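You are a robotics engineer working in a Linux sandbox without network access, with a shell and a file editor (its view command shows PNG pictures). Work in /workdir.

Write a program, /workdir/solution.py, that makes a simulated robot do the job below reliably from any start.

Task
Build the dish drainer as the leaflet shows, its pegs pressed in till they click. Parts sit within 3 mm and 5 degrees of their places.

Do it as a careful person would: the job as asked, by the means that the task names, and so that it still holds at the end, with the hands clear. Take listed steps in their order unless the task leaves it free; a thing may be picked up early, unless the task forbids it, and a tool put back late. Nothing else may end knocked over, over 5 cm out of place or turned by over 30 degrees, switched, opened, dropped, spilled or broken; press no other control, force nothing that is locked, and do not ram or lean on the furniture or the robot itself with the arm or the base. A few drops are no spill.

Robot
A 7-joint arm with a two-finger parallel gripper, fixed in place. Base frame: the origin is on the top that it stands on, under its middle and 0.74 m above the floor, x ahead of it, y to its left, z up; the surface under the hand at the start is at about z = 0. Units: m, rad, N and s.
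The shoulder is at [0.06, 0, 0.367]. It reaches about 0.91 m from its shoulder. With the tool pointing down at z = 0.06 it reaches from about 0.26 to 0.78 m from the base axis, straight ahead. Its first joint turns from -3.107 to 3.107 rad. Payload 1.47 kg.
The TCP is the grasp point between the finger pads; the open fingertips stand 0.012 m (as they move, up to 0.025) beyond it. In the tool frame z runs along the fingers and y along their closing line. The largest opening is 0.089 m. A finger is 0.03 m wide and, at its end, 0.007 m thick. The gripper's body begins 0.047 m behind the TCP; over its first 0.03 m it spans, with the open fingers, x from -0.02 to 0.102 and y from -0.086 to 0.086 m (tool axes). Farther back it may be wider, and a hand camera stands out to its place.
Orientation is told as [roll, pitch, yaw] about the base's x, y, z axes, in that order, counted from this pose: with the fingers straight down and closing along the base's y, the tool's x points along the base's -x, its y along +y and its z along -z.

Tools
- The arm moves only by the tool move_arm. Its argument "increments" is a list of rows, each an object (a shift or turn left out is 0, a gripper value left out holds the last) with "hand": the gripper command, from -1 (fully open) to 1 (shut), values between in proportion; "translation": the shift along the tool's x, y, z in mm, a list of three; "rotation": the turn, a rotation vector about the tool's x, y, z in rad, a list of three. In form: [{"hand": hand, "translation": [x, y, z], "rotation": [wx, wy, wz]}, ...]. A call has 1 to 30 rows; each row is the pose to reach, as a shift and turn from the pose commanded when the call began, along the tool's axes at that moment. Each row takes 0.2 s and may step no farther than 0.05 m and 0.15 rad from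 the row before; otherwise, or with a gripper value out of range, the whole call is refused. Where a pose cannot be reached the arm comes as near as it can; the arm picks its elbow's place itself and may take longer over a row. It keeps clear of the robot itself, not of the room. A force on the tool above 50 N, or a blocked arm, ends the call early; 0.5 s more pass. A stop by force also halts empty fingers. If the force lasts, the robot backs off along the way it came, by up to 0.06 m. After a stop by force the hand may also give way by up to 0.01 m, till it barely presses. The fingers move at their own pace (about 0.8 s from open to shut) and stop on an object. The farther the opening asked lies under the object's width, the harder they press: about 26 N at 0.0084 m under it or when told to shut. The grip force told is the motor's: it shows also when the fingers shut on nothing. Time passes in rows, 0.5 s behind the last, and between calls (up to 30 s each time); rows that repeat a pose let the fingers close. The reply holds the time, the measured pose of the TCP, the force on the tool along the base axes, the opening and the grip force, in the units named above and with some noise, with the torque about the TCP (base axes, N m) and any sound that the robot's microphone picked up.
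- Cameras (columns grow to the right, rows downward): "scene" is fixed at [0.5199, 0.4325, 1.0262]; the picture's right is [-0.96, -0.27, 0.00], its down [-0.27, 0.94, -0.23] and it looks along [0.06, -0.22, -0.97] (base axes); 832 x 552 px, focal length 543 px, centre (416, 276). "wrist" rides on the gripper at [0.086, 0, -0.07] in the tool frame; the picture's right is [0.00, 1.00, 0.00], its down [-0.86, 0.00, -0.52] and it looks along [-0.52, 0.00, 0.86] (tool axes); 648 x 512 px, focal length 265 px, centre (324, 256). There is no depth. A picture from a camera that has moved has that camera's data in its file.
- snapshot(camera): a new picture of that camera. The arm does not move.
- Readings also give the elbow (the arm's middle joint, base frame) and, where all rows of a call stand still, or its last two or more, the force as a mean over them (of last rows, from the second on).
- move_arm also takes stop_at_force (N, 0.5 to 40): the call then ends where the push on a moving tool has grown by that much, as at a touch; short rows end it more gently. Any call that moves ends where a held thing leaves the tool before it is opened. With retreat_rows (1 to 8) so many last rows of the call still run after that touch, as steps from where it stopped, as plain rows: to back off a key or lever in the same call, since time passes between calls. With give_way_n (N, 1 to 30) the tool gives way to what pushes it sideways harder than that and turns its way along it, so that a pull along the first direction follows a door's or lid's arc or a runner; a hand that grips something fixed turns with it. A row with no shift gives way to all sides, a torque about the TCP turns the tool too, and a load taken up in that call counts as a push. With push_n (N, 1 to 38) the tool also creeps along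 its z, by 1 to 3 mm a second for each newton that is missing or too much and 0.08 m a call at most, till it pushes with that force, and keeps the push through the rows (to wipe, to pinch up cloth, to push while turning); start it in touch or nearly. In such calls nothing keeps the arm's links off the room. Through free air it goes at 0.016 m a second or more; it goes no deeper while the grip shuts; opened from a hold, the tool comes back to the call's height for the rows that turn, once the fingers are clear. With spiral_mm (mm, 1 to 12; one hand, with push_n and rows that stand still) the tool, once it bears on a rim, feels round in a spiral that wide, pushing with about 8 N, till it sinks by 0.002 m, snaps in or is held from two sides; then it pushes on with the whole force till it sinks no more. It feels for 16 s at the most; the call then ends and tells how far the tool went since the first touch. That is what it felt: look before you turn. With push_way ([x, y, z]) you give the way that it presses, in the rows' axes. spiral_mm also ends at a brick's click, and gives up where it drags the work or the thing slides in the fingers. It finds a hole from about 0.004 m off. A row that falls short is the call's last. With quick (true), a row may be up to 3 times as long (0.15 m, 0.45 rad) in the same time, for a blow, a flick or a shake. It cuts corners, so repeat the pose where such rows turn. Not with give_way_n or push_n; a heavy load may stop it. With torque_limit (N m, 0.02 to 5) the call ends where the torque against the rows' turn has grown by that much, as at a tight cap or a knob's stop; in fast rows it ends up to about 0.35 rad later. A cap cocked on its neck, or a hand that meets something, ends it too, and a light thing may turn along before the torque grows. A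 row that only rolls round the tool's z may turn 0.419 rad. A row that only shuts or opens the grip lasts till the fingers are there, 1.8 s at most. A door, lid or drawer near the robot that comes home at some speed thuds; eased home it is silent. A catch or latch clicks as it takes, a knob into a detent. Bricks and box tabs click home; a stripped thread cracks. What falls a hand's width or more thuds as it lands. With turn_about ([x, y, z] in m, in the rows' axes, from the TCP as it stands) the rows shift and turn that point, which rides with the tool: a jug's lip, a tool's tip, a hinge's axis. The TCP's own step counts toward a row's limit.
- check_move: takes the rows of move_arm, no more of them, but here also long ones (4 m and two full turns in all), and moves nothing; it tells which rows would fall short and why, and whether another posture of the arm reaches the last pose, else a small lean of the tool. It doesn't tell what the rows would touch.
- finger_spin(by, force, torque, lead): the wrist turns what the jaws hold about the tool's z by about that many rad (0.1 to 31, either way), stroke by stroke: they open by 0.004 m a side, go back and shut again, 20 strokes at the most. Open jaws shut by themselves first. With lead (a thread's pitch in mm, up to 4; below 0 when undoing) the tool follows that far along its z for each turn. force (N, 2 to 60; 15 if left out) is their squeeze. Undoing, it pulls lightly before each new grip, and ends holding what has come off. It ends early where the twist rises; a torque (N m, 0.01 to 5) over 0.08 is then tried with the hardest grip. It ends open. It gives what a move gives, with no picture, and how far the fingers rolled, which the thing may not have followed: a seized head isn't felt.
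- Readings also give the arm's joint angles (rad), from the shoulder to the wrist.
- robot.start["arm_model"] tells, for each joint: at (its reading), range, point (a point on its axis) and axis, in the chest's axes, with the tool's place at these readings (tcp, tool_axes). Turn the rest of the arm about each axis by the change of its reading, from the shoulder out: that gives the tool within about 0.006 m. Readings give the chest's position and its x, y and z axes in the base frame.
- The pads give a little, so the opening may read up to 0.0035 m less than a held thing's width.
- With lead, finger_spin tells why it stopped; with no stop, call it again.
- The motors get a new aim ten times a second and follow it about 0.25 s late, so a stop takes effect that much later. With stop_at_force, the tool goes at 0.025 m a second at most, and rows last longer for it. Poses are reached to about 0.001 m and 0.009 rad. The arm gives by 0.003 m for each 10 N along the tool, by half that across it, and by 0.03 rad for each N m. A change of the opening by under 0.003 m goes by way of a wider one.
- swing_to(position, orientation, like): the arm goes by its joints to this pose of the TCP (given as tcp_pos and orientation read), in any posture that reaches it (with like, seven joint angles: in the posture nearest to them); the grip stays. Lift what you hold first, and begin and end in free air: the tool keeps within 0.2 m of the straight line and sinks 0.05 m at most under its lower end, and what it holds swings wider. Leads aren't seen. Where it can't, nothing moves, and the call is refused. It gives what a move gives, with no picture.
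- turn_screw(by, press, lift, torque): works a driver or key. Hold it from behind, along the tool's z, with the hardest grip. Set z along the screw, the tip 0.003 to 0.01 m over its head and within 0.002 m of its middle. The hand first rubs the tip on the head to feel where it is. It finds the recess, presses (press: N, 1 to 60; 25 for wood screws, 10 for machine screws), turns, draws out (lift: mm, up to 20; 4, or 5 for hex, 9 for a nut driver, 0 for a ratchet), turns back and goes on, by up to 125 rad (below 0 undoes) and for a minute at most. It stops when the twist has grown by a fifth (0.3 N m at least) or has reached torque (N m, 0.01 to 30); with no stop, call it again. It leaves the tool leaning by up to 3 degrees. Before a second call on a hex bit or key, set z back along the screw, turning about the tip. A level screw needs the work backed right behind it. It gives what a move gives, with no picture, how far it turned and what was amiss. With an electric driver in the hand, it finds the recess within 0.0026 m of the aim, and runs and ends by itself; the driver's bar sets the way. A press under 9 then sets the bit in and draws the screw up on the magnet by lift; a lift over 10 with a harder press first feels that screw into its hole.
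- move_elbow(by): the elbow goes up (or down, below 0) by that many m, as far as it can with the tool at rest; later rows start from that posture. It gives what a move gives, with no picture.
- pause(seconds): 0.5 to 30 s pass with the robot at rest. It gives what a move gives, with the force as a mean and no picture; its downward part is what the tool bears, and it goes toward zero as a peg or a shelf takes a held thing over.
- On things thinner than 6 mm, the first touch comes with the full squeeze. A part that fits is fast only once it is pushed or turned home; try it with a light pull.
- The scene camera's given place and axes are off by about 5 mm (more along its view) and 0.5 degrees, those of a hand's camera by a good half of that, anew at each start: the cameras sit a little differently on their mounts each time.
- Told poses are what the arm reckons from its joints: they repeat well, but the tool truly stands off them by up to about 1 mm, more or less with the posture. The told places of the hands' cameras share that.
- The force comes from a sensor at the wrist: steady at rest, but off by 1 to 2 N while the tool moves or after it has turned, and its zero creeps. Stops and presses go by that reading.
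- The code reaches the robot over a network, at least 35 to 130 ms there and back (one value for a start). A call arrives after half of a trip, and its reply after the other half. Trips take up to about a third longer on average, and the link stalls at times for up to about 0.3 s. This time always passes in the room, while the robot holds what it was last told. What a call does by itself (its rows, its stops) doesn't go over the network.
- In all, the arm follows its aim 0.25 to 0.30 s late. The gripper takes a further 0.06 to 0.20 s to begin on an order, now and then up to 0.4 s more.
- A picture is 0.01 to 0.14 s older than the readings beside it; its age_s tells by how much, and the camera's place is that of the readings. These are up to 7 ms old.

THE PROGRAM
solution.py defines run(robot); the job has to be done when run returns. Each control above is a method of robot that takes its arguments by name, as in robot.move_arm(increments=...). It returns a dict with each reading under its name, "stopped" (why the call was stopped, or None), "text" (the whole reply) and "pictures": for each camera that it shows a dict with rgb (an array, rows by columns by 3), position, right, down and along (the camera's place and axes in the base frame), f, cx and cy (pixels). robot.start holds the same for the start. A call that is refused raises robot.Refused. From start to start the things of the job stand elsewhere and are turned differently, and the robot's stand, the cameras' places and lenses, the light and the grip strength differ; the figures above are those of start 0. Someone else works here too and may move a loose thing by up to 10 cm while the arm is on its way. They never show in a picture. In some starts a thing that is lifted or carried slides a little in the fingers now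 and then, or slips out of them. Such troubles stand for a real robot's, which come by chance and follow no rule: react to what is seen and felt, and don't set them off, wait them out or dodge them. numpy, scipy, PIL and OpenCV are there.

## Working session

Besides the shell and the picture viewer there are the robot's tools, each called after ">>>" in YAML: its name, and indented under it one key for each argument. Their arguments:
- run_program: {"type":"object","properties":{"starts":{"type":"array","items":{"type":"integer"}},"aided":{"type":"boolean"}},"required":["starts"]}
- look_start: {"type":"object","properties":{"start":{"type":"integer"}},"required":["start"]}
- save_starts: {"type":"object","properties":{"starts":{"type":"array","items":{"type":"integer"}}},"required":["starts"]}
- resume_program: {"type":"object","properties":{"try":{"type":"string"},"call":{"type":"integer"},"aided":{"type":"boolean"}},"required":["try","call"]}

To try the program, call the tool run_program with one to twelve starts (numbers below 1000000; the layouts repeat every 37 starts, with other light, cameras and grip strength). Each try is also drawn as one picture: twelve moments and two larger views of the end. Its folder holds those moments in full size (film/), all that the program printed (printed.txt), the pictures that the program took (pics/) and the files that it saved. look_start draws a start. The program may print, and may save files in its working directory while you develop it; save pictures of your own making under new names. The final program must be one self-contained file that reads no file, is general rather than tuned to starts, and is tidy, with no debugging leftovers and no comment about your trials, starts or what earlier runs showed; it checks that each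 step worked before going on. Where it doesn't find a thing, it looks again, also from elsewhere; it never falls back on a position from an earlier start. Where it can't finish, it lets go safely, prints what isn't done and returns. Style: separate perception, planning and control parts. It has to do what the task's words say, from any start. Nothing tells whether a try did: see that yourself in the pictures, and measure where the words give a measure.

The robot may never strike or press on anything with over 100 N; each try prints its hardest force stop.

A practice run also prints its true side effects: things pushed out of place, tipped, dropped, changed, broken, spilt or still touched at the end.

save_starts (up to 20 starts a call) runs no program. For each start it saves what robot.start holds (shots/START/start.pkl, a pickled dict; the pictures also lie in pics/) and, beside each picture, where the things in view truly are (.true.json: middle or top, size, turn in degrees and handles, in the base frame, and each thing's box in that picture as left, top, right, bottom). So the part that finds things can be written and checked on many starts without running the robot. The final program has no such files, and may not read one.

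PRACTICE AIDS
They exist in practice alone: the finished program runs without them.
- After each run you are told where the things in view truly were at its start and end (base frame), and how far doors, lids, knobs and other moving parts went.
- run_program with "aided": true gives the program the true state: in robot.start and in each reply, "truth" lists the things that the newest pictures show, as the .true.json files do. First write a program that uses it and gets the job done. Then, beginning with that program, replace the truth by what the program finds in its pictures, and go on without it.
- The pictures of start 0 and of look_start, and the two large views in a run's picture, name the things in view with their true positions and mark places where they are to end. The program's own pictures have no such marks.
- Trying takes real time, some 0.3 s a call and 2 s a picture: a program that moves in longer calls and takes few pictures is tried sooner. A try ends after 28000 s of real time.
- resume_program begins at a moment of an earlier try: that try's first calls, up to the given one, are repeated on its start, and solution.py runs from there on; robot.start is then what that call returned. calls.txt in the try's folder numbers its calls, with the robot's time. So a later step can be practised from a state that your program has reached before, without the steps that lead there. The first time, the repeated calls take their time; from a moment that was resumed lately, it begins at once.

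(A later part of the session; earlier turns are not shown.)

```bash
cd /workdir/dev; cat hooks.py inject.py dv.py sm.py f.sh; cat bm.py | head -40
```

```text
# ---------------------------------------------------------------- development hooks
import sys as _sys, time as _time, pickle as _pickle, traceback as _tb, builtins as _bi
_L=open('log.txt','w'); _T0=_time.process_time(); _S={'truth':[],'n':0,'t':0,'calls':0}
_NM={'rail':'slotted rail','fin':'plate fin','pot':'cutlery pot','peg':'cup peg','base':'drainer base'}
def _log(*a): _bi.print('%5.1f c%d cpu%3.0f'%(_S['t'],_S['calls'],_time.process_time()-_T0),*a,file=_L,flush=True)
def print(*a): _log('PRINT',*a)
def _p(T): return '%s %s'%(np.round(T[:3,3]*1000,1).tolist(),np.round(rotvec_of(T[:3,:3])/DEG,1).tolist())
def _err(b):
    c=[t for t in _S['truth'] if t['name']==_NM.get(b.shape.name)]
    if not c: return ''
    t=min(c,key=lambda t:np.linalg.norm(b.middle-t['centre']))
    return 'err %s tilt %.1f/%s'%(np.round((b.middle-t['centre'])*1000,1).tolist(),math.degrees(math.acos(min(1,b.pose[2,2]))),t['tilt'])
class _Robot:
    def __init__(s,r): s.r=r; s.start=r.start; s.Refused=r.Refused
    def __getattr__(s,n):
        def f(**k):
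            r=getattr(s.r,n)(**k); _S['calls']+=1
            if r.get('truth'): _S['truth']=r['truth']
            if 't' in r and r['t'] is not None: _S['t']=r['t']
            if n=='snapshot': _S['n']+=1; _S['pic']=r['pictures']
            elif n!='check_move':
                ex=[l.replace('the force on the tool changed by as much as was asked','FORCE').split('; the commanded')[0][:150] for l in r['text'].split('\n') if not l.startswith(('t:','tcp_pos','orient','ft_','wrist_t','width','gripper_f','joint','elbow','chest','mean')) and l]
                _log('   .',n[:5],len(k.get('increments',[])),{a:b for a,b in k.items() if a in('stop_at_force','push_n','spiral_mm','give_way_n')} or '',r['tcp_pos'],'F',r['ft_force'],'w',r['width'],r['gripper_force'],'q3',r['joint angles'][2],*ex)
            return r
        return f
_views=[]; _RAW=open('raw.bin','wb')
def _stash(a): o=_RAW.tell(); _RAW.write(np.ascontiguousarray(a,np.uint8).tobytes()); _RAW.flush(); return (o,a.shape)
def _wrap(owner,name,after,before=None):
    f=owner[name] if isinstance(owner,dict) else getattr(owner,name)
    def g(*a,**k):
        if before: before(*a,**k)
        r=f(*a,**k)
        if after: after(r,*a,**k)
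        return r
    if isinstance(owner,dict): owner[name]=g
    else: setattr(owner,name,g)
def _onlook(v,arm,m):
    v.n=len(_views); _views.append(dict(pic=dict(_S['pic']['wrist'],rgb=_stash(_S['pic']['wrist']['rgb'])),tool=v.tool,w=arm.opening,truth=_S['truth'],call=_S['calls']))
_wrap(Arm,'look',_onlook)
_events=[]
def _state(sc): return dict(mount=sc.mount.error,bodies=[(b.shape.name,b.pose) for b in sc.others() if b is not None])
def _pre_refit(b,views,others,*a,**k): _S['pre']=b.pose
def _onrefit(r,b,views,others,leeway,*a,**k):
    d=inverse(_S['pre'])@b.pose
    if _sys._getframe(2).f_code.co_name in('refit_held','<listcomp>') or (b.shape is BASE and _S.get('lastbase')==_S['calls']): return
    if b.shape is BASE: _S['lastbase']=_S['calls']
    _events.append(('refit',[v.n for v in views],b.shape.name,_S['pre'],b.pose,[(o.shape.name,o.pose) for o in others],views[0].mount.error,leeway))
    _log('REFIT e%d'%(len(_events)-1),_sys._getframe(2).f_code.co_name,b.shape.name,'%.2f'%r,'d',np.round((b.middle-apply(_S['pre'],b.shape.middle))*1000,1).tolist(),np.round(rotvec_of(d[:3,:3])/DEG,1).tolist(),_err(b))
_wrap(globals(),'refit',_onrefit,_pre_refit)
_wrap(Scene,'calibrate',lambda r,s,*a:_log('CALIB',r,_p(s.base.pose),'mount',_p(s.mount.error)))
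def _onfind(r,s,views,*a,**k):
    _events.append(('find',[v.n for v in views],_state(s)))
    _log('FOUND e%d'%(len(_events)-1),{sh.name:s.missing(sh) for sh in STEPS if s.missing(sh)})
    key=[(id(b),b.pose.tobytes()) for b in s.parts]
    if key!=_S.get('key'):
        al={(t['name'],tuple(t['centre'])):t for v in views for t in _views[v.n]['truth']}; keep=_S['truth']; _S['truth']=list(al.values())
        for b in s.parts: _log('     ',b.shape.name,'%.2f'%likeness(b,views,s.others(b)),np.round(b.middle*1000).tolist(),_err(b))
        _S['truth']=keep
    _S['key']=key
_wrap(Scene,'find_parts',_onfind)
def _onplan(r,pl,shape):
    if isinstance(r,Drag): return _log('PLAN e%d DRAG'%(len(_events)-1),r.part.shape.name,np.round(r.part.middle*1000).tolist(),_p(r.poses[0]),'to',np.round(r.poses[-1][:3,3]*1000).tolist())
    part=r.part; g=r.grasp; yl=lambda T:(lambda y,l:(round(y/DEG),np.round(l[:2]/DEG).tolist()))(*pl.kinematics.yaw_and_lean(T))
    _log('PLAN e%d'%(len(_events)-1),part.shape.name,np.round(part.middle*1000).tolist(),'hold',np.round(g.hold[:3,3]*1000).tolist(),'depth %.0f cant %.0f open %.0f'%(g.depth/MM,g.cant/DEG,g.opening/MM),'pick',yl(part.pose@g.entry),'place',yl(r.goal@g.hold),'' if r.seat in SEATS else 'STOPOVER %s'%_p(r.seat.pose))
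_wrap(Planner,'next_plan',_onplan,lambda pl,shape:_events.append(('plan',_state(pl.scene))))
def _oninspect(r,b):
    out=[]
    for s in SEATS:
        for p in b.scene.parts:
            if b.scene.sits_in(p,s,0.02,0.3):
                o,a=misfit(p,b.scene.seat_pose(s)); out.append('%s%s/%.1f'%(p.shape.name,np.round(o*1000,1).tolist(),a/DEG))
    _log('INSPECT',*out)
_wrap(Observer,'inspect',_oninspect)
_wrap(Handler,'insert',lambda r,b,p,*a,**k:_log('INSERT',r,p.part.shape.name,np.round(misfit(p.part,b.scene.seat_pose(p.seat))[0]*1000,1).tolist(),'clicked' if b.arm.clicked else ''))
def _onhand(r,part,view,others,*a):
    _events.append(('refit',[view.n],part.shape.name,_S['preh'],part.pose,[(o.shape.name,o.pose) for o in others],view.mount.error,None))
    _log('HELD e%d'%(len(_events)-1),part.shape.name,'%.2f'%likeness(part,[view],others),'d',np.round((part.middle-apply(_S['preh'],part.shape.middle))*1000,1).tolist(),_err(part))
_wrap(globals(),'refit_held',_onhand,lambda part,*a:_S.update(preh=part.pose))
_wrap(Scene,'follow_board',lambda r,s,*a:(not r or np.linalg.norm(s.base.middle-_S['preb'])>0.002) and _log('BOARD',r,np.round((s.base.middle-_S['preb'])*1000,1).tolist(),_err(s.base)),lambda s,*a:_S.update(preb=s.base.middle))
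def _onobs(v,o):
    if o.scene.base is None: return
    for t in _S['truth']:
        c=[b for b in o.scene.others() if _NM.get(b.shape.name)==t['name']]
        if c and t['name']!='drainer base' and not o.arm.part:
            d=min(np.linalg.norm(b.middle-t['centre']) for b in c); k=(t['name'],tuple(t['centre']))
            if d>0.009 and k not in _S: _S[k]=1; _log('TRUTH elsewhere',t['name'],t['centre'],t['yaw'],t['tilt'])
_wrap(Observer,'look',_onobs)
def _onsend(r,arm,poses,**k):
    _L.seek(_L.tell()-1); _L.write(' lag %s\n'%np.round((arm.pose-arm.aim)[:3,3]*1000,1).tolist())
_wrap(Arm,'_send',_onsend)
_wrap(Arm,'swing',_onsend)
_run=run
def run(robot):
    try: _run(_Robot(robot))
    except Exception: _log(_tb.format_exc()); _bi.print(_tb.format_exc()[-600:])
    finally: _log('END'); _pickle.dump((_views,_events,{k:v for k,v in robot.start.items() if k!='pictures'}),open('dump.pkl','wb'))

# ---------------------------------------------------------------- injected drops (development only)
_INJ={'left':INJ_MAX,'rng':None,'taken':{}}
_take0=Handler.take
def _take(self,part,grasp):
    if _INJ['rng'] is None:
        r=_INJ['rng']=np.random.default_rng(int(self.arm.robot.start['pictures']['wrist']['rgb'].astype(np.int64).sum())+INJ_SEED)
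        pool=[(n,k) for n,c in INJ_POOL for k in range(c)]
        _INJ['which']=[pool[i] for i in r.choice(len(pool),INJ_MAX,replace=False)]
    _take0(self,part,grasp)
    key=(part.shape.name,STEPS[part.shape]-len(self.scene.open_seats(part.shape)))
    _INJ['now']=key in _INJ['which']
    if _INJ['now']: _INJ['which'].remove(key)
Handler.take=_take
_carry0=Handler.carry
def _carry(self,pose):
    if not _INJ.get('now'): return _carry0(self,pose)
    _INJ['now']=False; arm=self.arm; tool=pose@arm.hold; r=_INJ['rng']
    route=self.planner.carry_route(arm.aim,tool,arm.opening,arm.part,arm.hold); poses=arm.line(arm.aim,route[0],0.02)+route[1:]+arm.line(route[-1],tool,0.02)
    i=int(r.integers(3)) if r.random()<INJ_EARLY else int(r.integers(len(poses)+1))
    poses=([arm.aim]*2+poses+poses[-1:]*2)[:i+2] if i==0 else (poses+poses[-1:]*2)[:i+1]
    if len(poses)>30: arm._send(poses[:-25]); poses=poses[-25:]
    back=inverse(arm.aim); wide=float(np.clip(1-2*(arm.opening+0.007)/FULL_OPENING,-1,1))
    rows=[{'hand':wide if k>=len(poses)-2 else arm.command,'translation':((back@p)[:3,3]/MM).tolist(),'rotation':rotvec_of((back@p)[:3,:3]).tolist()} for k,p in enumerate(poses)]
    name=arm.part.shape.name; part=arm.part; arm.part=None
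    arm._call(arm.robot.move_arm,increments=rows+rows[-1:]*3 if len(rows)<27 else rows); arm.aim=poses[-1]; arm.command=arm.sent=wide
    part.pose=arm.pose@inverse(arm.hold)
    raise Trouble('INJECTED drop of %s at row %d %s'%(name,i,np.round(part.middle,3).tolist()))
Handler.carry=_carry
import sys,pickle,glob,time,json,os
sys.path.insert(0,'/workdir/dev')
import build; open('/workdir/dev/sol.py','w').write(build.source())
import sol
from sol import *
from PIL import Image
np.set_printoptions(precision=4,suppress=True,linewidth=170)
_s=pickle.load(open('/workdir/shots/0/start.pkl','rb'))
def campose(p): return frame(p['position'],Rotation.from_matrix(np.column_stack([p[k] for k in ('right','down','along')])).as_matrix())
CAM=inverse(frame(_s['tcp_pos'],Rotation.from_euler('xyz',_s['orientation']).as_matrix()@FINGERS_DOWN))@campose(_s['pictures']['wrist'])
def mkview(p,mount,w=0.0888):
    v=View(p,campose(p)@inverse(CAM),w,mount); v.raw=p['rgb']; return v
def draw(view,bodies,others=None,k=2,mask=False,crop=None):
    im=cv2.resize(view.raw,None,fx=k,fy=k,interpolation=cv2.INTER_CUBIC)
    if mask:
        m=cv2.resize(view.free.reshape(view.size[::-1]).astype(np.uint8),None,fx=k,fy=k,interpolation=0); im[m==0]=im[m==0]*0.7+[0,0,70]
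    for b in bodies:
        if b.shape.edges is None: continue
        t=Trace(b,view,[o for o in (bodies if others is None else others) if o is not b],3)
        ok=(t.weights*np.exp(-0.5*(t.offsets/0.9)**2)).max(axis=1) if len(t.index) else []
        for p,o in zip(t.pixels,ok):
            q=((p+0.5)*k-0.5)*16; cv2.circle(im,(int(q[0]),int(q[1])),20,(0,255,0) if o>0.5 else (255,0,0),-1,cv2.LINE_AA,4)
    if crop: im=im[crop[1]*k:crop[3]*k,crop[0]*k:crop[2]*k]
    return im
def sheet(ims,cols=2,f='/tmp/a.jpg'):
    h=max(i.shape[0] for i in ims); w=max(i.shape[1] for i in ims)
    M=np.zeros((h*((len(ims)+cols-1)//cols),w*cols,3),np.uint8)
    for n,i in enumerate(ims): M[n//cols*h:n//cols*h+i.shape[0],n%cols*w:n%cols*w+i.shape[1]]=i
    Image.fromarray(M).save(f,quality=90)
def show(T): return '%s %s'%(np.round(T[:3,3]*1000,2),np.round(rotvec_of(T[:3,:3])/DEG,2))
def nominal(by):
    B=[Body(BASE,frame((0.53,by,0.023)))]
    B+=[Body(RAIL,frame((x,by,0.008),turn(Z*90*DEG))) for x in (0.33,0.272)]
    B+=[Body(FIN,frame((0.734+0.034*k,by+0.015,0.017))) for k in range(5)]
    B+=[Body(POT,frame((0.198,by-0.025,0.008)))]
    B+=[Body(PEG,frame((0.43-0.058*k,by+0.152,0.008))) for k in range(5)]
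    return B
def dimfit(make,p0,poses,views,others,blurs=(3,2,1.3,0.8,0.8),sig=3,boxes=None):
    """make(p)->edges array; fits p (mm) with bodies fixed at poses"""
    p=np.array(p0,float)
    def body(p,T):
        s=Shape.__new__(Shape); s.edges=make(p); s.boxes=boxes if boxes is not None else np.array([box((900,901),(0,1),(0,1))]); s.middle=np.zeros(3); return Body(s,T)
    for blur in blurs:
        N=np.eye(len(p))/sig**2; r=-(p-p0)/sig**2; sup=np.zeros(2)
        for T in poses:
            b=body(p,T); oth=[o for o in others if np.abs(o.pose-T).max()>1e-9]
            bs=[body(p+1e-4*e,T) for e in np.eye(len(p))]
            for v in views:
                t=Trace(b,v,oth,math.ceil(2.5*blur))
                if not len(t.index): continue
                miss,w,_,_=t.equations(blur); sup+=t.support()
                eye=apply(inverse(T),v.pose[:3,3])
                J=np.array([((v.project(apply(T,outline_samples(x.shape,eye)[0][t.index]))[0]-t.pixels)*t.normals).sum(1)/1e-4 for x in bs]).T
                N+=(J.T*w)@J; r-=(J.T*w)@miss
        p=p+np.linalg.solve(N,r)
    return np.round(p,2),round(sup[0]/sup[1],2)
def jointmount(B,V,m,n=4):
    for blur in (2,1.3,0.8,0.8)[:n]:
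        N=np.eye(6)*1e3; r=np.zeros(6)
        for b in B:
            for v in V:
                t=Trace(b,v,[o for o in B if o is not b],math.ceil(2.5*blur))
                miss,w,_,J=t.equations(blur); N+=(J.T*w)@J; r-=(J.T*w)@miss
        d=np.linalg.solve(N,r); m.error=m.error@frame(d[:3],turn(d[3:]))
def survey(s,run='008'):
    S=pickle.load(open(f'/workdir/runs/{run}_start{s}/shots.pkl','rb')); m=Mount()
    V=[mkview(x[2]['pictures']['wrist'],m) for x in S]
    T={}
    for x in S:
        for t in x[2]['truth']: T[(t['name'],tuple(t['centre']))]=t
    return V,m,list(T.values())

SH={s.name:s for s in (BASE,RAIL,FIN,POT,PEG,COMB,PEG_HOLDER)}
class Run:
    def __init__(s,name):
        d=glob.glob(f'/workdir/runs/{name}')[0]; s.raw,s.events,s.start=pickle.load(open(d+'/dump.pkl','rb')); s.mount=Mount(); s.cache={}; s.dir=d
        for e in s.events:
            if e[0]=='find': s.mount.error=e[2]['mount']; break
    def view(s,n):
        if n not in s.cache:
            x=s.raw[n]
            if isinstance(x['pic']['rgb'],tuple): o,sh=x['pic']['rgb']; x['pic']['rgb']=np.fromfile(s.dir+'/raw.bin',np.uint8,int(np.prod(sh)),offset=o).reshape(sh)
            v=View(x['pic'],x['tool'],x['w'],s.mount); v.raw=x['pic']['rgb']; v.n=n; v.truth=x['truth']; s.cache[n]=v
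        return s.cache[n]
    def bycall(s,*c): return [s.view(n) for n,x in enumerate(s.raw) if any(a<=x['call']<=b for a,b in [k if isinstance(k,tuple) else (k,k) for k in c])]
    def scene(s,e):
        ev=s.events[e]; st=ev[2] if ev[0]=='find' else ev[1]; sc=Scene(); sc.mount=s.mount
        for n,T in st['bodies']:
            b=Body(SH[n],T)
            if n=='base': sc.base=b
            elif b.shape in STEPS: sc.parts.append(b)
            else: sc.holders.append(b)
        return sc
    def refit(s,e):
        _,ns,n,pre,post,oth,m,lee=s.events[e]
        return [s.view(i) for i in ns],Body(SH[n],pre),Body(SH[n],post),[Body(SH[a],T) for a,T in oth],lee
"""summary of a batch: python sm.py 010"""
import sys,glob,re
for d in sorted(glob.glob(f'/workdir/runs/{sys.argv[1]}_*'),key=lambda d:int(d.split('start')[1])):
    try: L=open(d+'/log.txt').read().split('\n')
    except OSError: print(d,'no log'); continue
    print('==',d.split('_')[-1],[l for l in L if l.endswith('END')])
    n=0
    for l in L:
        if re.search(r'PRINT|BOARD|DRAG|STOPOVER|NOPLAN|TRUTH|leant|blocked|out of reach|Error|thud|pop|FOUND e\d+ \{.+\}|stops so',l):
            n+=1
            if n<=int(sys.argv[2]) if len(sys.argv)>2 else 12: print('  ',re.sub(r'cpu *\d+ ','',l)[:210])
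f () 
{ 
    awk -v a=$2 -v b=$3 '{c=substr($2,2)+0} c>=a&&c<=b' $1/log.txt | sed 's/cpu *[0-9]* *\(\. \)\?//; s/stop_at_force/sf/; s/move_/m/' | cut -c1-${4:-200}
}
"""when did the base move"""
import sys,glob,pickle
for d in sorted(glob.glob(f'/workdir/runs/{sys.argv[1]}_*'),key=lambda d:int(d.split('start')[1])):
    raw=pickle.load(open(d+'/dump.pkl','rb'))[0]; last=None; out=[]; lc=0
    for x in raw:
        for t in x['truth']:
            if t['name']=='drainer base':
                c=t['centre']
                if last and max(abs(c[0]-last[0]),abs(c[1]-last[1]))>0.0015: out.append('c%d-%d(%d,%d)'%(lc,x['call'],round((c[0]-last[0])*1000),round((c[1]-last[1])*1000))); last=c
                last=last or c; lc=x['call']
    print(d.split('_')[-1],*out[:7])
```

```bash
cd /workdir/runs; cp -r ../src /tmp/src_015; python3 ../dev/sm.py 015 22; python3 ../dev/bm.py 015
```

```text
== start0 ['499.2 c340 cpu 76 END']
   131.0 c85 PRINT Looking again: INJECTED drop of fin at row 1 [0.745, 0.14, 0.081].
   138.8 c90 TRUTH elsewhere plate fin [0.768, 0.146, 0.048] 180.0 0
   230.5 c157 PRINT Looking again: INJECTED drop of fin at row 2 [0.798, 0.136, 0.084].
   238.0 c162 TRUTH elsewhere plate fin [0.809, 0.144, 0.035] 100.0 90
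   499.2 c340 PRINT The drainer is built.
== start1 ['509.9 c357 cpu 72 END']
   138.3 c95 PRINT Looking again: INJECTED drop of fin at row 5 [0.652, 0.072, 0.106].
   145.7 c100 TRUTH elsewhere plate fin [0.685, 0.079, 0.032] 179.0 56
   252.6 c166 PRINT Looking again: INJECTED drop of fin at row 2 [0.797, 0.086, 0.087].
   259.9 c171 TRUTH elsewhere plate fin [0.814, 0.095, 0.035] 27.0 90
   509.9 c357 PRINT The drainer is built.
== start4 ['568.0 c334 cpu152 END']
   110.9 c67 PRINT Looking again: INJECTED drop of fin at row 4 [0.64, 0.027, 0.105].
   118.6 c72 TRUTH elsewhere plate fin [0.69, 0.047, 0.029] -180.0 61
   258.0 c164 PRINT Looking again: no loose fin can be taken.
   291.5 c188 PRINT Looking again: no loose fin can be taken.
   332.8 c211 PRINT Looking again: no loose fin can be taken.
   378.8 c235 PRINT Looking again: no loose fin can be taken.
   423.1 c259 PRINT Looking again: no loose fin can be taken.
   467.3 c283 PRINT Looking again: no loose fin can be taken.
   508.6 c307 PRINT Looking again: no loose fin can be taken.
   555.9 c332 PRINT Looking again: no loose fin can be taken.
   568.0 c334 PRINT Not done, still to be seated: 1 x fin, 1 x pot, 5 x peg.
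== start5 ['786.3 c479 cpu162 END']
   112.6 c68 PRINT Looking again: the fin slipped out of the fingers.
   120.6 c73 TRUTH elsewhere plate fin [0.645, 0.019, 0.054] -159.0 90
   188.2 c100 PRINT Looking again: the fingers didn't close on the fin.
   196.3 c105 TRUTH elsewhere plate fin [0.685, 0.02, 0.033] 179.0 59
   311.5 c173 PRINT Looking again: INJECTED drop of fin at row 0 [0.807, 0.045, 0.075].
   319.2 c178 TRUTH elsewhere plate fin [0.773, 0.046, 0.035] 113.0 90
   364.3 c204 PRINT Looking again: the fingers didn't close on the fin.
   422.1 c235 PRINT Looking again: the fingers didn't close on the fin.
   526.0 c307 PRINT Looking again: INJECTED drop of fin at row 0 [0.883, 0.044, 0.076].
   534.0 c312 TRUTH elsewhere plate fin [0.879, 0.057, 0.035] -176.0 90
   578.1 c338 PRINT Looking again: the fingers didn't close on the fin.
   585.5 c343 TRUTH elsewhere plate fin [0.931, 0.051, 0.008] -180.0 83
   609.1 c361 PRINT Looking again: no loose fin can be taken.
   646.8 c384 PRINT Looking again: no loose fin can be taken.
   680.0 c407 PRINT Looking again: no loose fin can be taken.
   714.2 c431 PRINT Looking again: no loose fin can be taken.
   746.9 c454 PRINT Looking again: no loose fin can be taken.
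   779.9 c477 PRINT Looking again: no loose fin can be taken.
   786.3 c479 PRINT Not done, still to be seated: 1 x fin, 1 x pot, 5 x peg.
== start9 ['605.9 c400 cpu 91 END']
   188.4 c124 PRINT Looking again: INJECTED drop of fin at row 9 [0.628, 0.002, 0.104].
   196.3 c129 TRUTH elsewhere plate fin [0.685, -0.001, 0.032] -180.0 56
   284.4 c178 PRINT Looking again: INJECTED drop of fin at row 4 [0.785, 0.025, 0.088].
   292.0 c183 TRUTH elsewhere plate fin [0.801, 0.042, 0.035] 143.0 90
   353.1 c222 PRINT Looking again: the fin doesn't look seated.
   402.0 c257 BOARD True [-34.6, -3.7, 2.1] err [-34.6, -4.4, 0.1] tilt 0.0/0
   416.0 c268 BOARD True [34.5, 3.8, -2.3] err [-0.1, -0.6, -2.2] tilt 0.0/0
   605.9 c400 PRINT The drainer is built.
== start10 ['478.5 c332 cpu 55 END']
   117.7 c73 PRINT Looking again: INJECTED drop of fin at row 12 [0.502, -0.0, 0.099].
   125.3 c78 TRUTH elsewhere plate fin [0.502, -0.002, 0.066] -180.0 0
   243.6 c164 PRINT Looking again: INJECTED drop of fin at row 2 [0.834, 0.036, 0.086].
   251.3 c169 TRUTH elsewhere plate fin [0.853, 0.045, 0.063] 178.0 0
   478.5 c332 PRINT The drainer is built.
== start12 ['516.3 c339 cpu 83 END']
   109.4 c66 PRINT Looking again: INJECTED drop of fin at row 4 [0.641, -0.023, 0.109].
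   117.0 c71 TRUTH elsewhere plate fin [0.687, 0.008, 0.041] -152.0 70
   208.2 c118 PRINT Looking again: INJECTED drop of fin at row 0 [0.768, -0.005, 0.075].
   215.7 c123 TRUTH elsewhere plate fin [0.768, -0.005, 0.048] 180.0 0
   516.3 c339 PRINT The drainer is built.
== start13 ['607.2 c410 cpu 85 END']
   158.2 c102 PRINT Looking again: INJECTED drop of fin at row 1 [0.782, -0.009, 0.081].
   166.7 c107 TRUTH elsewhere plate fin [0.776, -0.007, 0.035] 110.0 90
   210.5 c133 PRINT Looking again: the fingers didn't close on the fin.
   258.5 c166 PRINT Looking again: the fingers didn't close on the fin.
   363.2 c236 PRINT Looking again: the fin slipped out of the fingers.
   370.5 c241 TRUTH elsewhere plate fin [0.87, -0.005, 0.048] 180.0 0
   411.0 c269 PRINT Looking again: INJECTED drop of fin at row 1 [0.858, -0.01, 0.086].
   418.6 c274 TRUTH elsewhere plate fin [0.925, 0.001, 0.009] 180.0 82
   439.3 c292 PRINT Looking again: no loose fin can be taken.
   476.0 c315 PRINT Looking again: no loose fin can be taken.
   509.9 c339 PRINT Looking again: no loose fin can be taken.
   541.2 c362 PRINT Looking again: no loose fin can be taken.
   571.1 c385 PRINT Looking again: no loose fin can be taken.
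   600.9 c408 PRINT Looking again: no loose fin can be taken.
   607.2 c410 PRINT Not done, still to be seated: 1 x fin, 1 x pot, 5 x peg.
start0
start1
start4
start5
start9
start10
start12
start13
```

```bash
cd /workdir/runs; . ../dev/f.sh; f 015_start5 60 102 220; echo; f 015_start5 195 238 220 | grep -v "swing\|REFIT.*base"
```

```text
 99.3 c60 m 1  [0.5354, 0.0885, 0.1285] F [0.1, -0.2, -0.3] w 0.0163 0.0 q3 0.003 lag [0.1, -0.6, -0.2]
102.1 c61 swing 0  [0.7342, 0.045, 0.1283] F [0.0, -0.5, -0.5] w 0.0163 0.0 q3 -0.016 lag [0.2, 0.3, -0.4]
102.1 c62 REFIT e14 check_before_taking fin 0.81 d [-0.2, -0.3, -0.1] [0.0, 0.2, -0.1] err [0.1, -0.4, -0.8] tilt 0.1/0
103.5 c63 m 2  [0.7337, 0.0448, 0.1159] F [0.2, -0.2, -0.4] w 0.0163 0.0 q3 -0.014 lag [-0.4, 0.4, -0.7]
105.8 c64 m 8 {'sf': 8} [0.7349, 0.0444, 0.0813] F [-0.3, 0.1, 0.0] w 0.0163 0.2 q3 -0.01 lag [0.4, 0.3, -0.1]
107.1 c65 m 1  [0.7348, 0.0444, 0.0812] F [-0.5, 0.1, 0.1] w 0.0061 20.3 q3 -0.01 lag [0.3, 0.3, -0.2]
108.9 c66 m 6 {'sf': 12} [0.7345, 0.0445, 0.1094] F [0.1, 0.3, -0.8] w 0.0061 20.9 q3 -0.009 lag [-0.0, 0.4, 0.0]
111.5 c67 m 12  [0.5829, 0.0149, 0.1392] F [0.1, -0.4, -0.5] w 0.0 17.0 q3 0.003 stopped in row 9: the held thing left the tool
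112.6 c68 m 2  [0.5841, 0.0156, 0.1394] F [-0.1, -0.2, -0.1] w 0.0 17.3 q3 0.005
112.6 c68 PRINT Looking again: the fin slipped out of the fingers.
113.9 c69 m 1  [0.584, 0.0155, 0.1394] F [0.0, -0.2, -0.2] w 0.0179 0.0 q3 0.005 lag [-0.1, -0.1, 0.0]
116.4 c70 m 9 {'sf': 20} [0.5837, 0.0151, 0.1847] F [0.0, 0.2, 0.0] w 0.0179 0.1 q3 0.009 lag [-0.4, -0.5, 0.3]
117.9 c71 m 1  [0.5832, 0.0156, 0.2124] F [0.1, 0.0, -0.3] w 0.0889 0.0 q3 0.012 lag [-0.9, 0.0, 0.5]
120.6 c72 swing 0  [0.7502, 0.0512, 0.2119] F [0.1, 0.0, 0.2] w 0.0889 0.0 q3 -0.014 lag [0.0, 0.9, -0.0]
120.6 c73 TRUTH elsewhere plate fin [0.645, 0.019, 0.054] -159.0 90
123.6 c74 swing 0  [0.7403, 0.0606, 0.2111] F [0.1, 0.1, -0.5] w 0.0889 0.1 q3 -0.031 lag [0.1, 0.3, -0.8]
124.6 c75 m 1  [0.7402, 0.0597, 0.1918] F [-0.1, 0.4, -0.3] w 0.0889 0.1 q3 -0.031 lag [0.0, -0.6, -0.1]
126.6 c77 swing 0  [0.5296, 0.0199, 0.1917] F [-0.1, 0.0, -0.1] w 0.0889 0.1 q3 -0.054 lag [-0.6, -0.4, -0.2]
128.0 c79 m 2  [0.53, 0.0207, 0.2412] F [-0.2, 0.2, -0.7] w 0.0889 0.2 q3 -0.045 lag [-0.2, 0.4, -0.7]
129.6 c80 swing 0  [0.36, 0.0502, 0.2418] F [-0.2, 0.3, -0.5] w 0.0889 0.0 q3 0.024 lag [-0.2, -0.1, -0.1]
132.5 c82 swing 0  [0.3397, 0.0607, 0.2415] F [0.3, 0.2, 0.0] w 0.0889 0.1 q3 0.01 lag [-0.5, 0.4, -0.4]
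135.2 c84 swing 0  [0.3605, 0.1407, 0.242] F [-0.3, -0.1, 0.1] w 0.0889 0.0 q3 -0.016 lag [0.3, 0.4, 0.1]
138.0 c86 swing 0  [0.5501, 0.0806, 0.2422] F [-0.1, 0.2, -0.1] w 0.0889 0.2 q3 0.031 lag [-0.1, 0.3, 0.3]
139.0 c87 m 2  [0.5493, 0.0812, 0.1922] F [-0.1, 0.1, -0.4] w 0.0889 0.0 q3 0.047 lag [-0.9, 0.9, 0.3]
140.7 c88 m 1  [0.5503, 0.0799, 0.1917] F [0.1, 0.3, -0.2] w 0.0889 0.0 q3 0.047 lag [0.1, -0.4, -0.2]
141.8 c90 m 1  [0.5503, 0.0801, 0.2021] F [-0.2, 0.1, -0.3] w 0.0889 0.2 q3 0.044 lag [0.1, -0.2, 0.2]
145.0 c91 swing 0  [0.55, 0.0303, 0.2024] F [0.3, -0.2, -0.2] w 0.0889 0.2 q3 -0.028 lag [-0.2, 0.0, 0.5]
145.0 c92 REFIT e15 refitted base 0.62 d [0.0, -0.2, -0.1] [0.0, 0.0, -0.0] err [0.2, 0.1, -2.2] tilt 0.0/0
145.0 c92 FOUND e16 {}
145.0 c92 peg 0.83 [315.0, 182.0, 53.0] err [0.6, 0.1, -1.3] tilt 0.1/0
145.0 c92 peg 0.77 [372.0, 182.0, 53.0] err [0.5, 0.2, -1.2] tilt 0.3/0
145.0 c92 peg 0.79 [199.0, 182.0, 53.0] err [0.9, 0.2, -0.6] tilt 0.4/0
145.0 c92 peg 0.77 [431.0, 182.0, 53.0] err [0.7, 0.2, -1.2] tilt 0.4/0
145.0 c92 peg 0.82 [257.0, 182.0, 53.0] err [0.8, 0.1, -1.1] tilt 0.1/0
145.0 c92 pot 0.87 [198.0, 5.0, 55.0] err [0.1, 0.2, -0.9] tilt 0.6/0
145.0 c92 fin 0.79 [769.0, 45.0, 47.0] err [0.5, -0.1, -1.1] tilt 0.1/0
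145.0 c92 fin 0.85 [803.0, 45.0, 46.0] err [0.7, -0.1, -1.6] tilt 0.3/0
145.0 c92 fin 0.88 [837.0, 45.0, 47.0] err [0.6, 0.3, -0.9] tilt 0.5/0
145.0 c92 fin 0.87 [871.0, 45.0, 47.0] err [0.8, 0.0, -1.1] tilt 0.4/0
145.0 c92 fin 0.80 [646.0, 19.0, 53.0] err [0.7, -0.3, -1.1] tilt 90.3/90
145.0 c92 rail 0.75 [570.0, -41.0, 36.0] err [-0.3, 0.5, -0.8] tilt 0.2/0
145.0 c92 rail 0.76 [570.0, 38.0, 36.0] err [-0.2, 0.2, -0.9] tilt 0.2/0
145.0 c92 PLAN e17 fin [646.0, 19.0, 53.0] hold [0.0, -20.0, 79.0] depth 15 cant 48 open 37 pick (267, [-2.0, -42.0]) place (270, [0.0, 0.0]) 
176.7 c93 m 1  [0.55, 0.0303, 0.2023] F [0.2, 0.1, 0.0] w 0.0361 0.2 q3 -0.028 lag [-0.2, 0.0, 0.4]
179.4 c94 swing 0  [0.5844, 0.0014, 0.2014] F [0.0, 0.3, -0.1] w 0.0361 0.1 q3 -0.216 lag [0.9, -0.2, -0.5]
180.6 c95 m 3  [0.5841, 0.0018, 0.0897] F [0.1, -0.1, -0.5] w 0.0361 0.0 q3 -0.124 lag [0.6, 0.2, -0.2]
180.6 c96 REFIT e18 check_before_taking fin 0.82 d [0.3, -0.1, 0.1] [0.2, -0.1, -0.3] err [1.0, -0.4, -1.0] tilt 90.4/90
182.0 c97 m 2  [0.5921, 0.0008, 0.081] F [0.1, 0.3, -0.4] w 0.0361 0.1 q3 -0.122 lag [0.2, 0.1, 0.1]
183.7 c98 m 5 {'sf': 8} [0.6059, -0.0003, 0.0654] F [0.2, -0.1, 0.3] w 0.0361 0.0 q3 -0.12 lag [0.1, -0.4, 0.1]
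186.9 c99 m 12 {'sf': 6} [0.6235, -0.001, 0.1086] F [-0.2, 0.0, -0.3] w 0.0361 0.1 q3 -0.133 lag [0.7, -0.2, -0.1]
188.2 c100 m 1  [0.6234, -0.0008, 0.1085] F [-0.3, 0.0, -0.3] w 0.0 16.7 q3 -0.133 lag [0.6, 0.0, -0.2]
188.2 c100 PRINT Looking again: the fingers didn't close on the fin.
189.5 c101 m 1  [0.6234, -0.0009, 0.1085] F [-0.3, -0.2, -0.4] w 0.0179 0.0 q3 -0.133 lag [0.6, -0.1, -0.2]
191.9 c102 m 9 {'sf': 20} [0.5926, 0.0006, 0.1423] F [-0.2, 0.1, 0.1] w 0.0179 0.0 q3 -0.154 lag [0.1, 0.3, 0.3]

341.3 c196 FOUND e36 {}
341.3 c196 peg 0.82 [315.0, 182.0, 53.0] err [0.6, 0.0, -1.2] tilt 0.1/0
341.3 c196 peg 0.77 [373.0, 182.0, 53.0] err [0.6, 0.0, -1.1] tilt 0.1/0
341.3 c196 peg 0.82 [199.0, 182.0, 53.0] err [0.8, 0.0, -0.7] tilt 0.4/0
341.3 c196 peg 0.79 [431.0, 182.0, 53.0] err [0.7, 0.0, -1.1] tilt 0.3/0
341.3 c196 peg 0.86 [257.0, 182.0, 53.0] err [0.7, 0.1, -1.2] tilt 0.1/0
341.3 c196 pot 0.87 [198.0, 5.0, 55.0] err [0.1, 0.1, -0.9] tilt 0.6/0
341.3 c196 fin 0.85 [537.0, -1.0, 65.0] err [0.5, -0.1, -0.6] tilt 0.2/0
341.3 c196 fin 0.82 [836.0, 45.0, 48.0] err [0.3, 0.0, -0.3] tilt 0.1/0
341.3 c196 fin 0.87 [870.0, 45.0, 48.0] err [0.3, 0.1, -0.4] tilt 0.4/0
341.3 c196 rail 0.79 [570.0, -42.0, 36.0] err [0.3, 0.3, -0.8] tilt 0.2/0
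341.3 c196 rail 0.76 [570.0, 38.0, 36.0] err [0.3, 0.3, -0.8] tilt 0.1/0
341.3 c196 fin 0.68 [502.0, -2.0, 65.0] err [0.5, -0.3, -0.6] tilt 0.1/0
341.3 c196 fin 0.90 [774.0, 46.0, 34.0] err [0.6, -0.3, -1.2] tilt 90.4/90
341.3 c196 PLAN e37 fin [774.0, 46.0, 34.0] hold [0.0, 0.0, 79.0] depth 15 cant 62 open 52 pick (270, [0.0, -28.0]) place (270, [0.0, 0.0]) 
351.7 c197 m 1  [0.5502, 0.0297, 0.2013] F [0.1, 0.2, 0.1] w 0.0521 0.1 q3 -0.047 lag [0.0, -0.2, -0.3]
355.9 c199 m 4  [0.727, 0.0456, 0.0776] F [-0.1, 0.2, -0.1] w 0.0521 0.1 q3 -0.045 lag [-0.0, 0.1, -0.2]
355.9 c200 REFIT e38 check_before_taking fin 0.86 d [0.6, -0.7, 0.1] [-0.0, -0.1, -0.2] err [1.2, -1.0, -1.1] tilt 90.5/90
357.3 c201 m 2  [0.7333, 0.0441, 0.0673] F [-0.4, -0.2, -0.2] w 0.0521 0.0 q3 -0.042 lag [0.1, -0.6, 0.0]
358.9 c202 m 5 {'sf': 8} [0.7435, 0.0456, 0.0494] F [0.1, 0.0, 0.2] w 0.0521 0.0 q3 -0.04 lag [0.3, 0.2, 0.6]
362.9 c203 m 15 {'sf': 6} [0.7702, 0.0457, 0.1003] F [0.0, 0.2, -0.1] w 0.0521 0.0 q3 -0.005 lag [0.3, 0.4, -0.2]
364.3 c204 m 1  [0.77, 0.0458, 0.1002] F [0.2, 0.1, -0.2] w 0.0 16.3 q3 -0.005 lag [0.1, 0.5, -0.3]
364.3 c204 PRINT Looking again: the fingers didn't close on the fin.
365.6 c205 m 1  [0.77, 0.0458, 0.1002] F [0.2, -0.1, -0.1] w 0.0179 0.0 q3 -0.005 lag [0.1, 0.5, -0.3]
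368.5 c206 m 10 {'sf': 20} [0.7485, 0.0458, 0.1398] F [0.0, 0.0, 0.1] w 0.0179 0.0 q3 -0.014 lag [0.0, 0.7, -0.3]
370.2 c207 m 2  [0.7479, 0.0451, 0.2125] F [-0.1, 0.1, 0.2] w 0.0889 0.0 q3 0.024 lag [-0.6, -0.0, 0.5]
377.4 c211 m 1  [0.7407, 0.061, 0.1921] F [0.0, -0.3, 0.4] w 0.0889 0.0 q3 -0.023 lag [0.5, 0.9, 0.1]
381.6 c215 m 2  [0.5305, 0.0196, 0.242] F [-0.4, 0.1, 0.4] w 0.0889 0.1 q3 -0.044 lag [0.3, -0.5, 0.0]
393.6 c223 m 2  [0.5504, 0.0805, 0.1924] F [-0.5, -0.3, 0.0] w 0.0889 0.2 q3 0.051 lag [0.2, 0.4, 0.4]
394.7 c225 m 1  [0.5504, 0.0798, 0.2027] F [-0.1, 0.1, -0.1] w 0.0889 0.1 q3 0.047 lag [0.2, -0.3, 0.7]
397.9 c227 FOUND e40 {}
397.9 c227 peg 0.82 [314.0, 182.0, 53.0] err [0.5, 0.2, -1.3] tilt 0.1/0
397.9 c227 peg 0.77 [372.0, 182.0, 53.0] err [0.4, 0.2, -1.3] tilt 0.1/0
397.9 c227 peg 0.82 [199.0, 182.0, 54.0] err [0.8, -0.1, -0.4] tilt 0.3/0
397.9 c227 peg 0.78 [431.0, 182.0, 53.0] err [0.6, 0.0, -1.2] tilt 0.3/0
397.9 c227 peg 0.85 [257.0, 182.0, 53.0] err [0.7, 0.0, -1.2] tilt 0.2/0
397.9 c227 pot 0.87 [198.0, 5.0, 55.0] err [0.1, 0.1, -0.9] tilt 0.7/0
397.9 c227 fin 0.85 [537.0, -1.0, 65.0] err [0.6, -0.2, -0.7] tilt 0.3/0
397.9 c227 fin 0.82 [837.0, 45.0, 47.0] err [0.6, 0.1, -0.7] tilt 0.4/0
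397.9 c227 fin 0.88 [871.0, 45.0, 47.0] err [0.5, 0.2, -0.6] tilt 0.4/0
397.9 c227 rail 0.79 [570.0, -42.0, 36.0] err [0.3, 0.4, -0.8] tilt 0.2/0
397.9 c227 rail 0.78 [570.0, 38.0, 36.0] err [0.4, 0.3, -0.9] tilt 0.2/0
397.9 c227 fin 0.68 [502.0, -2.0, 65.0] err [0.5, -0.5, -0.7] tilt 0.1/0
397.9 c227 fin 0.91 [781.0, 46.0, 34.0] err [0.3, -0.1, -1.2] tilt 90.4/90
397.9 c227 PLAN e41 fin [781.0, 46.0, 34.0] hold [0.0, 0.0, 79.0] depth 15 cant -62 open 52 pick (90, [0.0, -28.0]) place (90, [0.0, 0.0]) 
409.3 c228 m 1  [0.5505, 0.0301, 0.2026] F [0.1, 0.1, 0.1] w 0.0521 0.1 q3 -0.023 lag [0.3, -0.0, 0.6]
413.6 c230 m 4  [0.735, 0.0461, 0.0782] F [-0.3, -0.2, 0.1] w 0.0521 0.0 q3 -0.045 lag [0.3, 0.6, 0.5]
413.6 c231 REFIT e42 check_before_taking fin 0.86 d [0.6, 0.3, 0.4] [-0.0, -0.1, -0.0] err [1.0, 0.2, -0.8] tilt 90.5/90
415.0 c232 m 2  [0.7411, 0.0455, 0.0671] F [-0.3, -0.4, 0.0] w 0.0521 0.0 q3 -0.042 lag [0.1, -0.4, -0.5]
416.7 c233 m 5 {'sf': 8} [0.7511, 0.0467, 0.0497] F [-0.3, 0.0, 0.2] w 0.0521 0.2 q3 -0.042 lag [0.2, 0.4, 0.1]
420.6 c234 m 15 {'sf': 6} [0.7776, 0.0464, 0.1012] F [0.2, 0.2, 0.3] w 0.0521 0.0 q3 -0.031 lag [0.1, -0.0, 0.0]
422.1 c235 m 1  [0.7774, 0.0465, 0.1009] F [0.1, 0.0, 0.0] w 0.0 17.0 q3 -0.031 lag [-0.1, 0.1, -0.3]
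422.1 c235 PRINT Looking again: the fingers didn't close on the fin.
423.4 c236 m 1  [0.7775, 0.0467, 0.1019] F [0.0, 0.1, 0.1] w 0.0179 0.1 q3 -0.031 lag [0.0, 0.3, 0.7]
425.9 c237 m 9 {'sf': 20} [0.7562, 0.046, 0.1406] F [0.6, -0.2, 0.0] w 0.0179 0.1 q3 -0.021 lag [0.2, -0.3, -0.1]
427.9 c238 m 2  [0.7558, 0.0461, 0.2122] F [0.3, 0.0, -0.1] w 0.0889 0.1 q3 -0.016 lag [-0.2, -0.2, 0.3]
```

```bash
cd /workdir/runs; for d in 01[0-5]_*; do awk -v d=$d '/PLAN.* fin/{ if (match($0,/cant -?[0-9]+/)) {c=substr($0,RSTART+5,RLENGTH-5)+0; if (c<0) c=-c; if (c>=29 || $0 ~ /STOPOVER/) {p=$0; w=1; next} else w=0}} w&&/PRINT|INSERT|FOUND/{sub(/cpu *[0-9]+ /,"",p); sub(/^ *[0-9.]+ /,"",p); s=$0; sub(/.*(PRINT Looking again:|cpu *[0-9]+)/,"",s); print d, substr(p,1,170), "=>", substr(s,1,45); w=0}' $d/log.txt; done | grep -v "place (.*cant" | awk '{print}' | grep -v "48.0\] hold\|47.0\] hold\|46.0\] hold" | sed 's/\.0//g' | tail -50
```

```text
011_start48 c233 PLAN e52 fin [778, 45, 34] hold [15, -14, 31] depth 5 cant 0 open 89 pick (270, [0, -1]) place (180, [0, -0]) STOPOVER 11 =>  no loose fin can be taken.
011_start48 c259 PLAN e57 fin [778, 45, 35] hold [15, -14, 31] depth 5 cant 0 open 89 pick (270, [0, -1]) place (180, [0, -0]) STOPOVER 11 =>  no loose fin can be taken.
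011_start48 c308 PLAN e65 fin [778, 45, 35] hold [15, 14, 31] depth 5 cant 0 open 89 pick (90, [0, -1]) place (180, [-0, 0]) STOPOVER 9 =>  no loose fin can be taken.
011_start48 c334 PLAN e70 fin [778, 45, 35] hold [15, -14, 31] depth 5 cant 0 open 89 pick (270, [-0, -1]) place (180, [0, -0]) STOPOVER 11 =>  no loose fin can be taken.
013_start42 c286 PLAN e53 fin [816, 44, 34] hold [0, 0, 79] depth 15 cant 42 open 33 pick (270, [0, -49]) place (270, [0, 0])  =>  INSERT True fin [0.7, 0, 0.4] 
013_start48 c127 PLAN e29 fin [779, 45, 33] hold [0, 0, 79] depth 15 cant 62 open 52 pick (270, [-0, -28]) place (270, [0, 0])  =>  the fingers didn't close on the fin.
013_start48 c160 PLAN e33 fin [780, 45, 35] hold [0, 0, 79] depth 15 cant 48 open 37 pick (271, [-0, -38]) place (270, [0, 0])  =>  the fin is not where it was.
013_start48 c187 PLAN e37 fin [787, 45, 34] hold [0, 0, 79] depth 15 cant -62 open 52 pick (90, [0, -29]) place (90, [0, 0])  =>  the fin can't be tipped up.
013_start48 c219 PLAN e41 fin [794, 46, 32] hold [0, 0, 79] depth 15 cant 62 open 52 pick (270, [-0, -32]) place (270, [0, 0])  =>  the fin can't be tipped up.
013_start48 c250 PLAN e45 fin [794, 46, 34] hold [0, 0, 79] depth 15 cant 54 open 42 pick (270, [0, -36]) place (270, [0, 0])  =>  INSERT True fin [0.5, 0.1, 1.9] 
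013_start51 c343 PLAN e65 fin [870, 97, 44] hold [0, 0, 79] depth 15 cant 29 open 26 pick (90, [-0, -29]) place (90, [0, 0])  =>  the fin is stuck.
015_start0 c180 PLAN e41 fin [809, 144, 34] hold [0, 0, 79] depth 15 cant 48 open 37 pick (270, [0, -42]) place (270, [0, 0])  =>  INSERT True fin [1.1, -0.1, 0.6] 
015_start1 c189 PLAN e41 fin [815, 95, 34] hold [0, 0, 79] depth 15 cant 42 open 33 pick (270, [-0, -49]) place (270, [0, 0])  =>  INSERT True fin [2.2, 0.8, 2.1] 
015_start13 c125 PLAN e29 fin [775, -7, 34] hold [0, 0, 79] depth 15 cant -62 open 52 pick (90, [-0, -29]) place (90, [0, 0])  =>  the fingers didn't close on the fin.
015_start13 c157 PLAN e33 fin [782, -7, 32] hold [0, 0, 79] depth 15 cant -62 open 52 pick (89, [-1, -32]) place (90, [0, 0])  =>  the fingers didn't close on the fin.
015_start13 c189 PLAN e37 fin [788, -7, 34] hold [0, 0, 79] depth 15 cant 62 open 52 pick (270, [-0, -28]) place (270, [0, 0])  =>  INSERT True fin [0.6, 0.2, 0.9] 
015_start5 c92 PLAN e17 fin [646, 19, 53] hold [0, -20, 79] depth 15 cant 48 open 37 pick (267, [-2, -42]) place (270, [0, 0])  =>  the fingers didn't close on the fin.
015_start5 c196 PLAN e37 fin [774, 46, 34] hold [0, 0, 79] depth 15 cant 62 open 52 pick (270, [0, -28]) place (270, [0, 0])  =>  the fingers didn't close on the fin.
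015_start5 c227 PLAN e41 fin [781, 46, 34] hold [0, 0, 79] depth 15 cant -62 open 52 pick (90, [0, -28]) place (90, [0, 0])  =>  the fingers didn't close on the fin.
015_start5 c259 PLAN e45 fin [788, 46, 34] hold [0, 0, 79] depth 15 cant 58 open 46 pick (271, [0, -32]) place (270, [0, 0])  =>  INSERT True fin [1.4, -0.5, 1.4] 
015_start5 c330 PLAN e61 fin [879, 57, 34] hold [0, 20, 79] depth 15 cant 48 open 37 pick (261, [-8, -42]) place (90, [0, 0])  =>  the fingers didn't close on the fin.
015_start9 c147 PLAN e35 fin [685, -2, 31] hold [0, 0, 79] depth 15 cant -42 open 33 pick (90, [0, -14]) place (90, [0, 0])  =>  INSERT True fin [0.2, 0.4, 2.4] 
015_start9 c202 PLAN e45 fin [802, 41, 34] hold [0, 0, 79] depth 15 cant 54 open 42 pick (267, [-2, -36]) place (270, [0, 0])  =>  INSERT True fin [1.6, 0.1, 4.1] 
```

```bash
cd /workdir/runs; for b in 009 010 011 012 013 014 015; do n=$(ls -d ${b}_* | wc -l); echo "batch $b: $n starts"; for d in ${b}_*; do grep -h -B2 "slipped" $d/log.txt | grep "left the tool\|slipped" | sed "s/^/$d /; s/cpu *[0-9]* *//; s/q3.*stopped/ stopped/" | cut -c1-170; done; done
```

```text
batch 009: 1 starts
009_start0  87.2 c43 . move_ 17  [0.353, 0.167, 0.0931] F [1.1, 0.3, -0.3] w 0.0 18.6 q [-2.15, 2.67, -0.76, 0.4, 2.14] stopped in row 8: the held thing left the tool; th
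009_start0  87.2 c43 PRINT rails: the part slipped out of the fingers
batch 010: 12 starts
010_start12 118.1 c76 PRINT rails: it slipped out of the fingers
010_start22 196.6 c137 . move_ 13  [0.796, 0.1315, 0.1571] F [0.3, 0.4, 0.5] w 0.0 21.6  stopped in row 7: the held thing left the tool
010_start22 196.6 c137 PRINT fins: it slipped out of the fingers
010_start3 233.0 c153 . move_ 6 {'stop_at_force': 35} [0.8604, 0.044, 0.1215] F [-0.1, 0.0, 0.1] w 0.0 22.7  stopped in row 6: the held thing left the tool
010_start3 233.0 c153 PRINT fins: it slipped out of the fingers
010_start5 327.7 c190 PRINT fins: it slipped out of the fingers
010_start6 1030.5 c489 . move_ 13  [0.3666, 0.0409, 0.1453] F [0.4, -0.6, 0.1] w 0.0 20.2  stopped in row 11: the held thing left the tool
010_start6 1030.5 c489 PRINT pots: it slipped out of the fingers
010_start8 154.2 c101 . move_ 13  [0.7364, 0.0819, 0.15] F [0.0, -0.9, 0.4] w 0.0 22.5  stopped in row 7: the held thing left the tool
010_start8 154.2 c101 PRINT fins: it slipped out of the fingers
batch 011: 12 starts
011_start42 203.9 c138 . move_ 4 {'stop_at_force': 15} [0.8637, 0.046, 0.1211] F [0.0, 0.1, -0.6] w 0.0065 27.6  stopped in row 4: the held thing left the tool
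011_start42 203.9 c138 PRINT Looking again: the fin slipped out of the fingers.
011_start48 151.6 c100 . move_ 4 {'stop_at_force': 15} [0.8005, 0.0442, 0.1107] F [-0.6, 0.2, 2.7] w 0.0059 26.7  stopped in row 4: the held thing left the tool
011_start48 151.6 c100 PRINT Looking again: the fin slipped out of the fingers.
batch 012: 12 starts
batch 013: 8 starts
013_start42 385.1 c262 . move_ 4 {'stop_at_force': 12} [0.8323, 0.0456, 0.1181] F [-0.6, -0.1, 2.7] w 0.0061 27.2  stopped in row 4: the held thing left the tool
013_start42 385.1 c262 PRINT Looking again: the fin slipped out of the fingers.
013_start48 160.5 c102 . move_ 4 {'stop_at_force': 12} [0.801, 0.0441, 0.1109] F [-0.6, -0.5, 2.7] w 0.0059 27.2  stopped in row 4: the held thing left the tool
013_start48 160.5 c102 PRINT Looking again: the fin slipped out of the fingers.
batch 014: 8 starts
batch 015: 8 starts
015_start13 363.2 c236 PRINT Looking again: the fin slipped out of the fingers.
015_start5 111.5 c67 . move_ 12  [0.5829, 0.0149, 0.1392] F [0.1, -0.4, -0.5] w 0.0 17.0  stopped in row 9: the held thing left the tool
015_start5 112.6 c68 PRINT Looking again: the fin slipped out of the fingers.
```

```bash
cd /workdir/runs; cat 015_start5/printed.txt | tail -30; ls 015_start5
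```

```text
calls.txt
dump.pkl
film
film.png
log.txt
pics
printed.txt
raw.bin
solution.py
```

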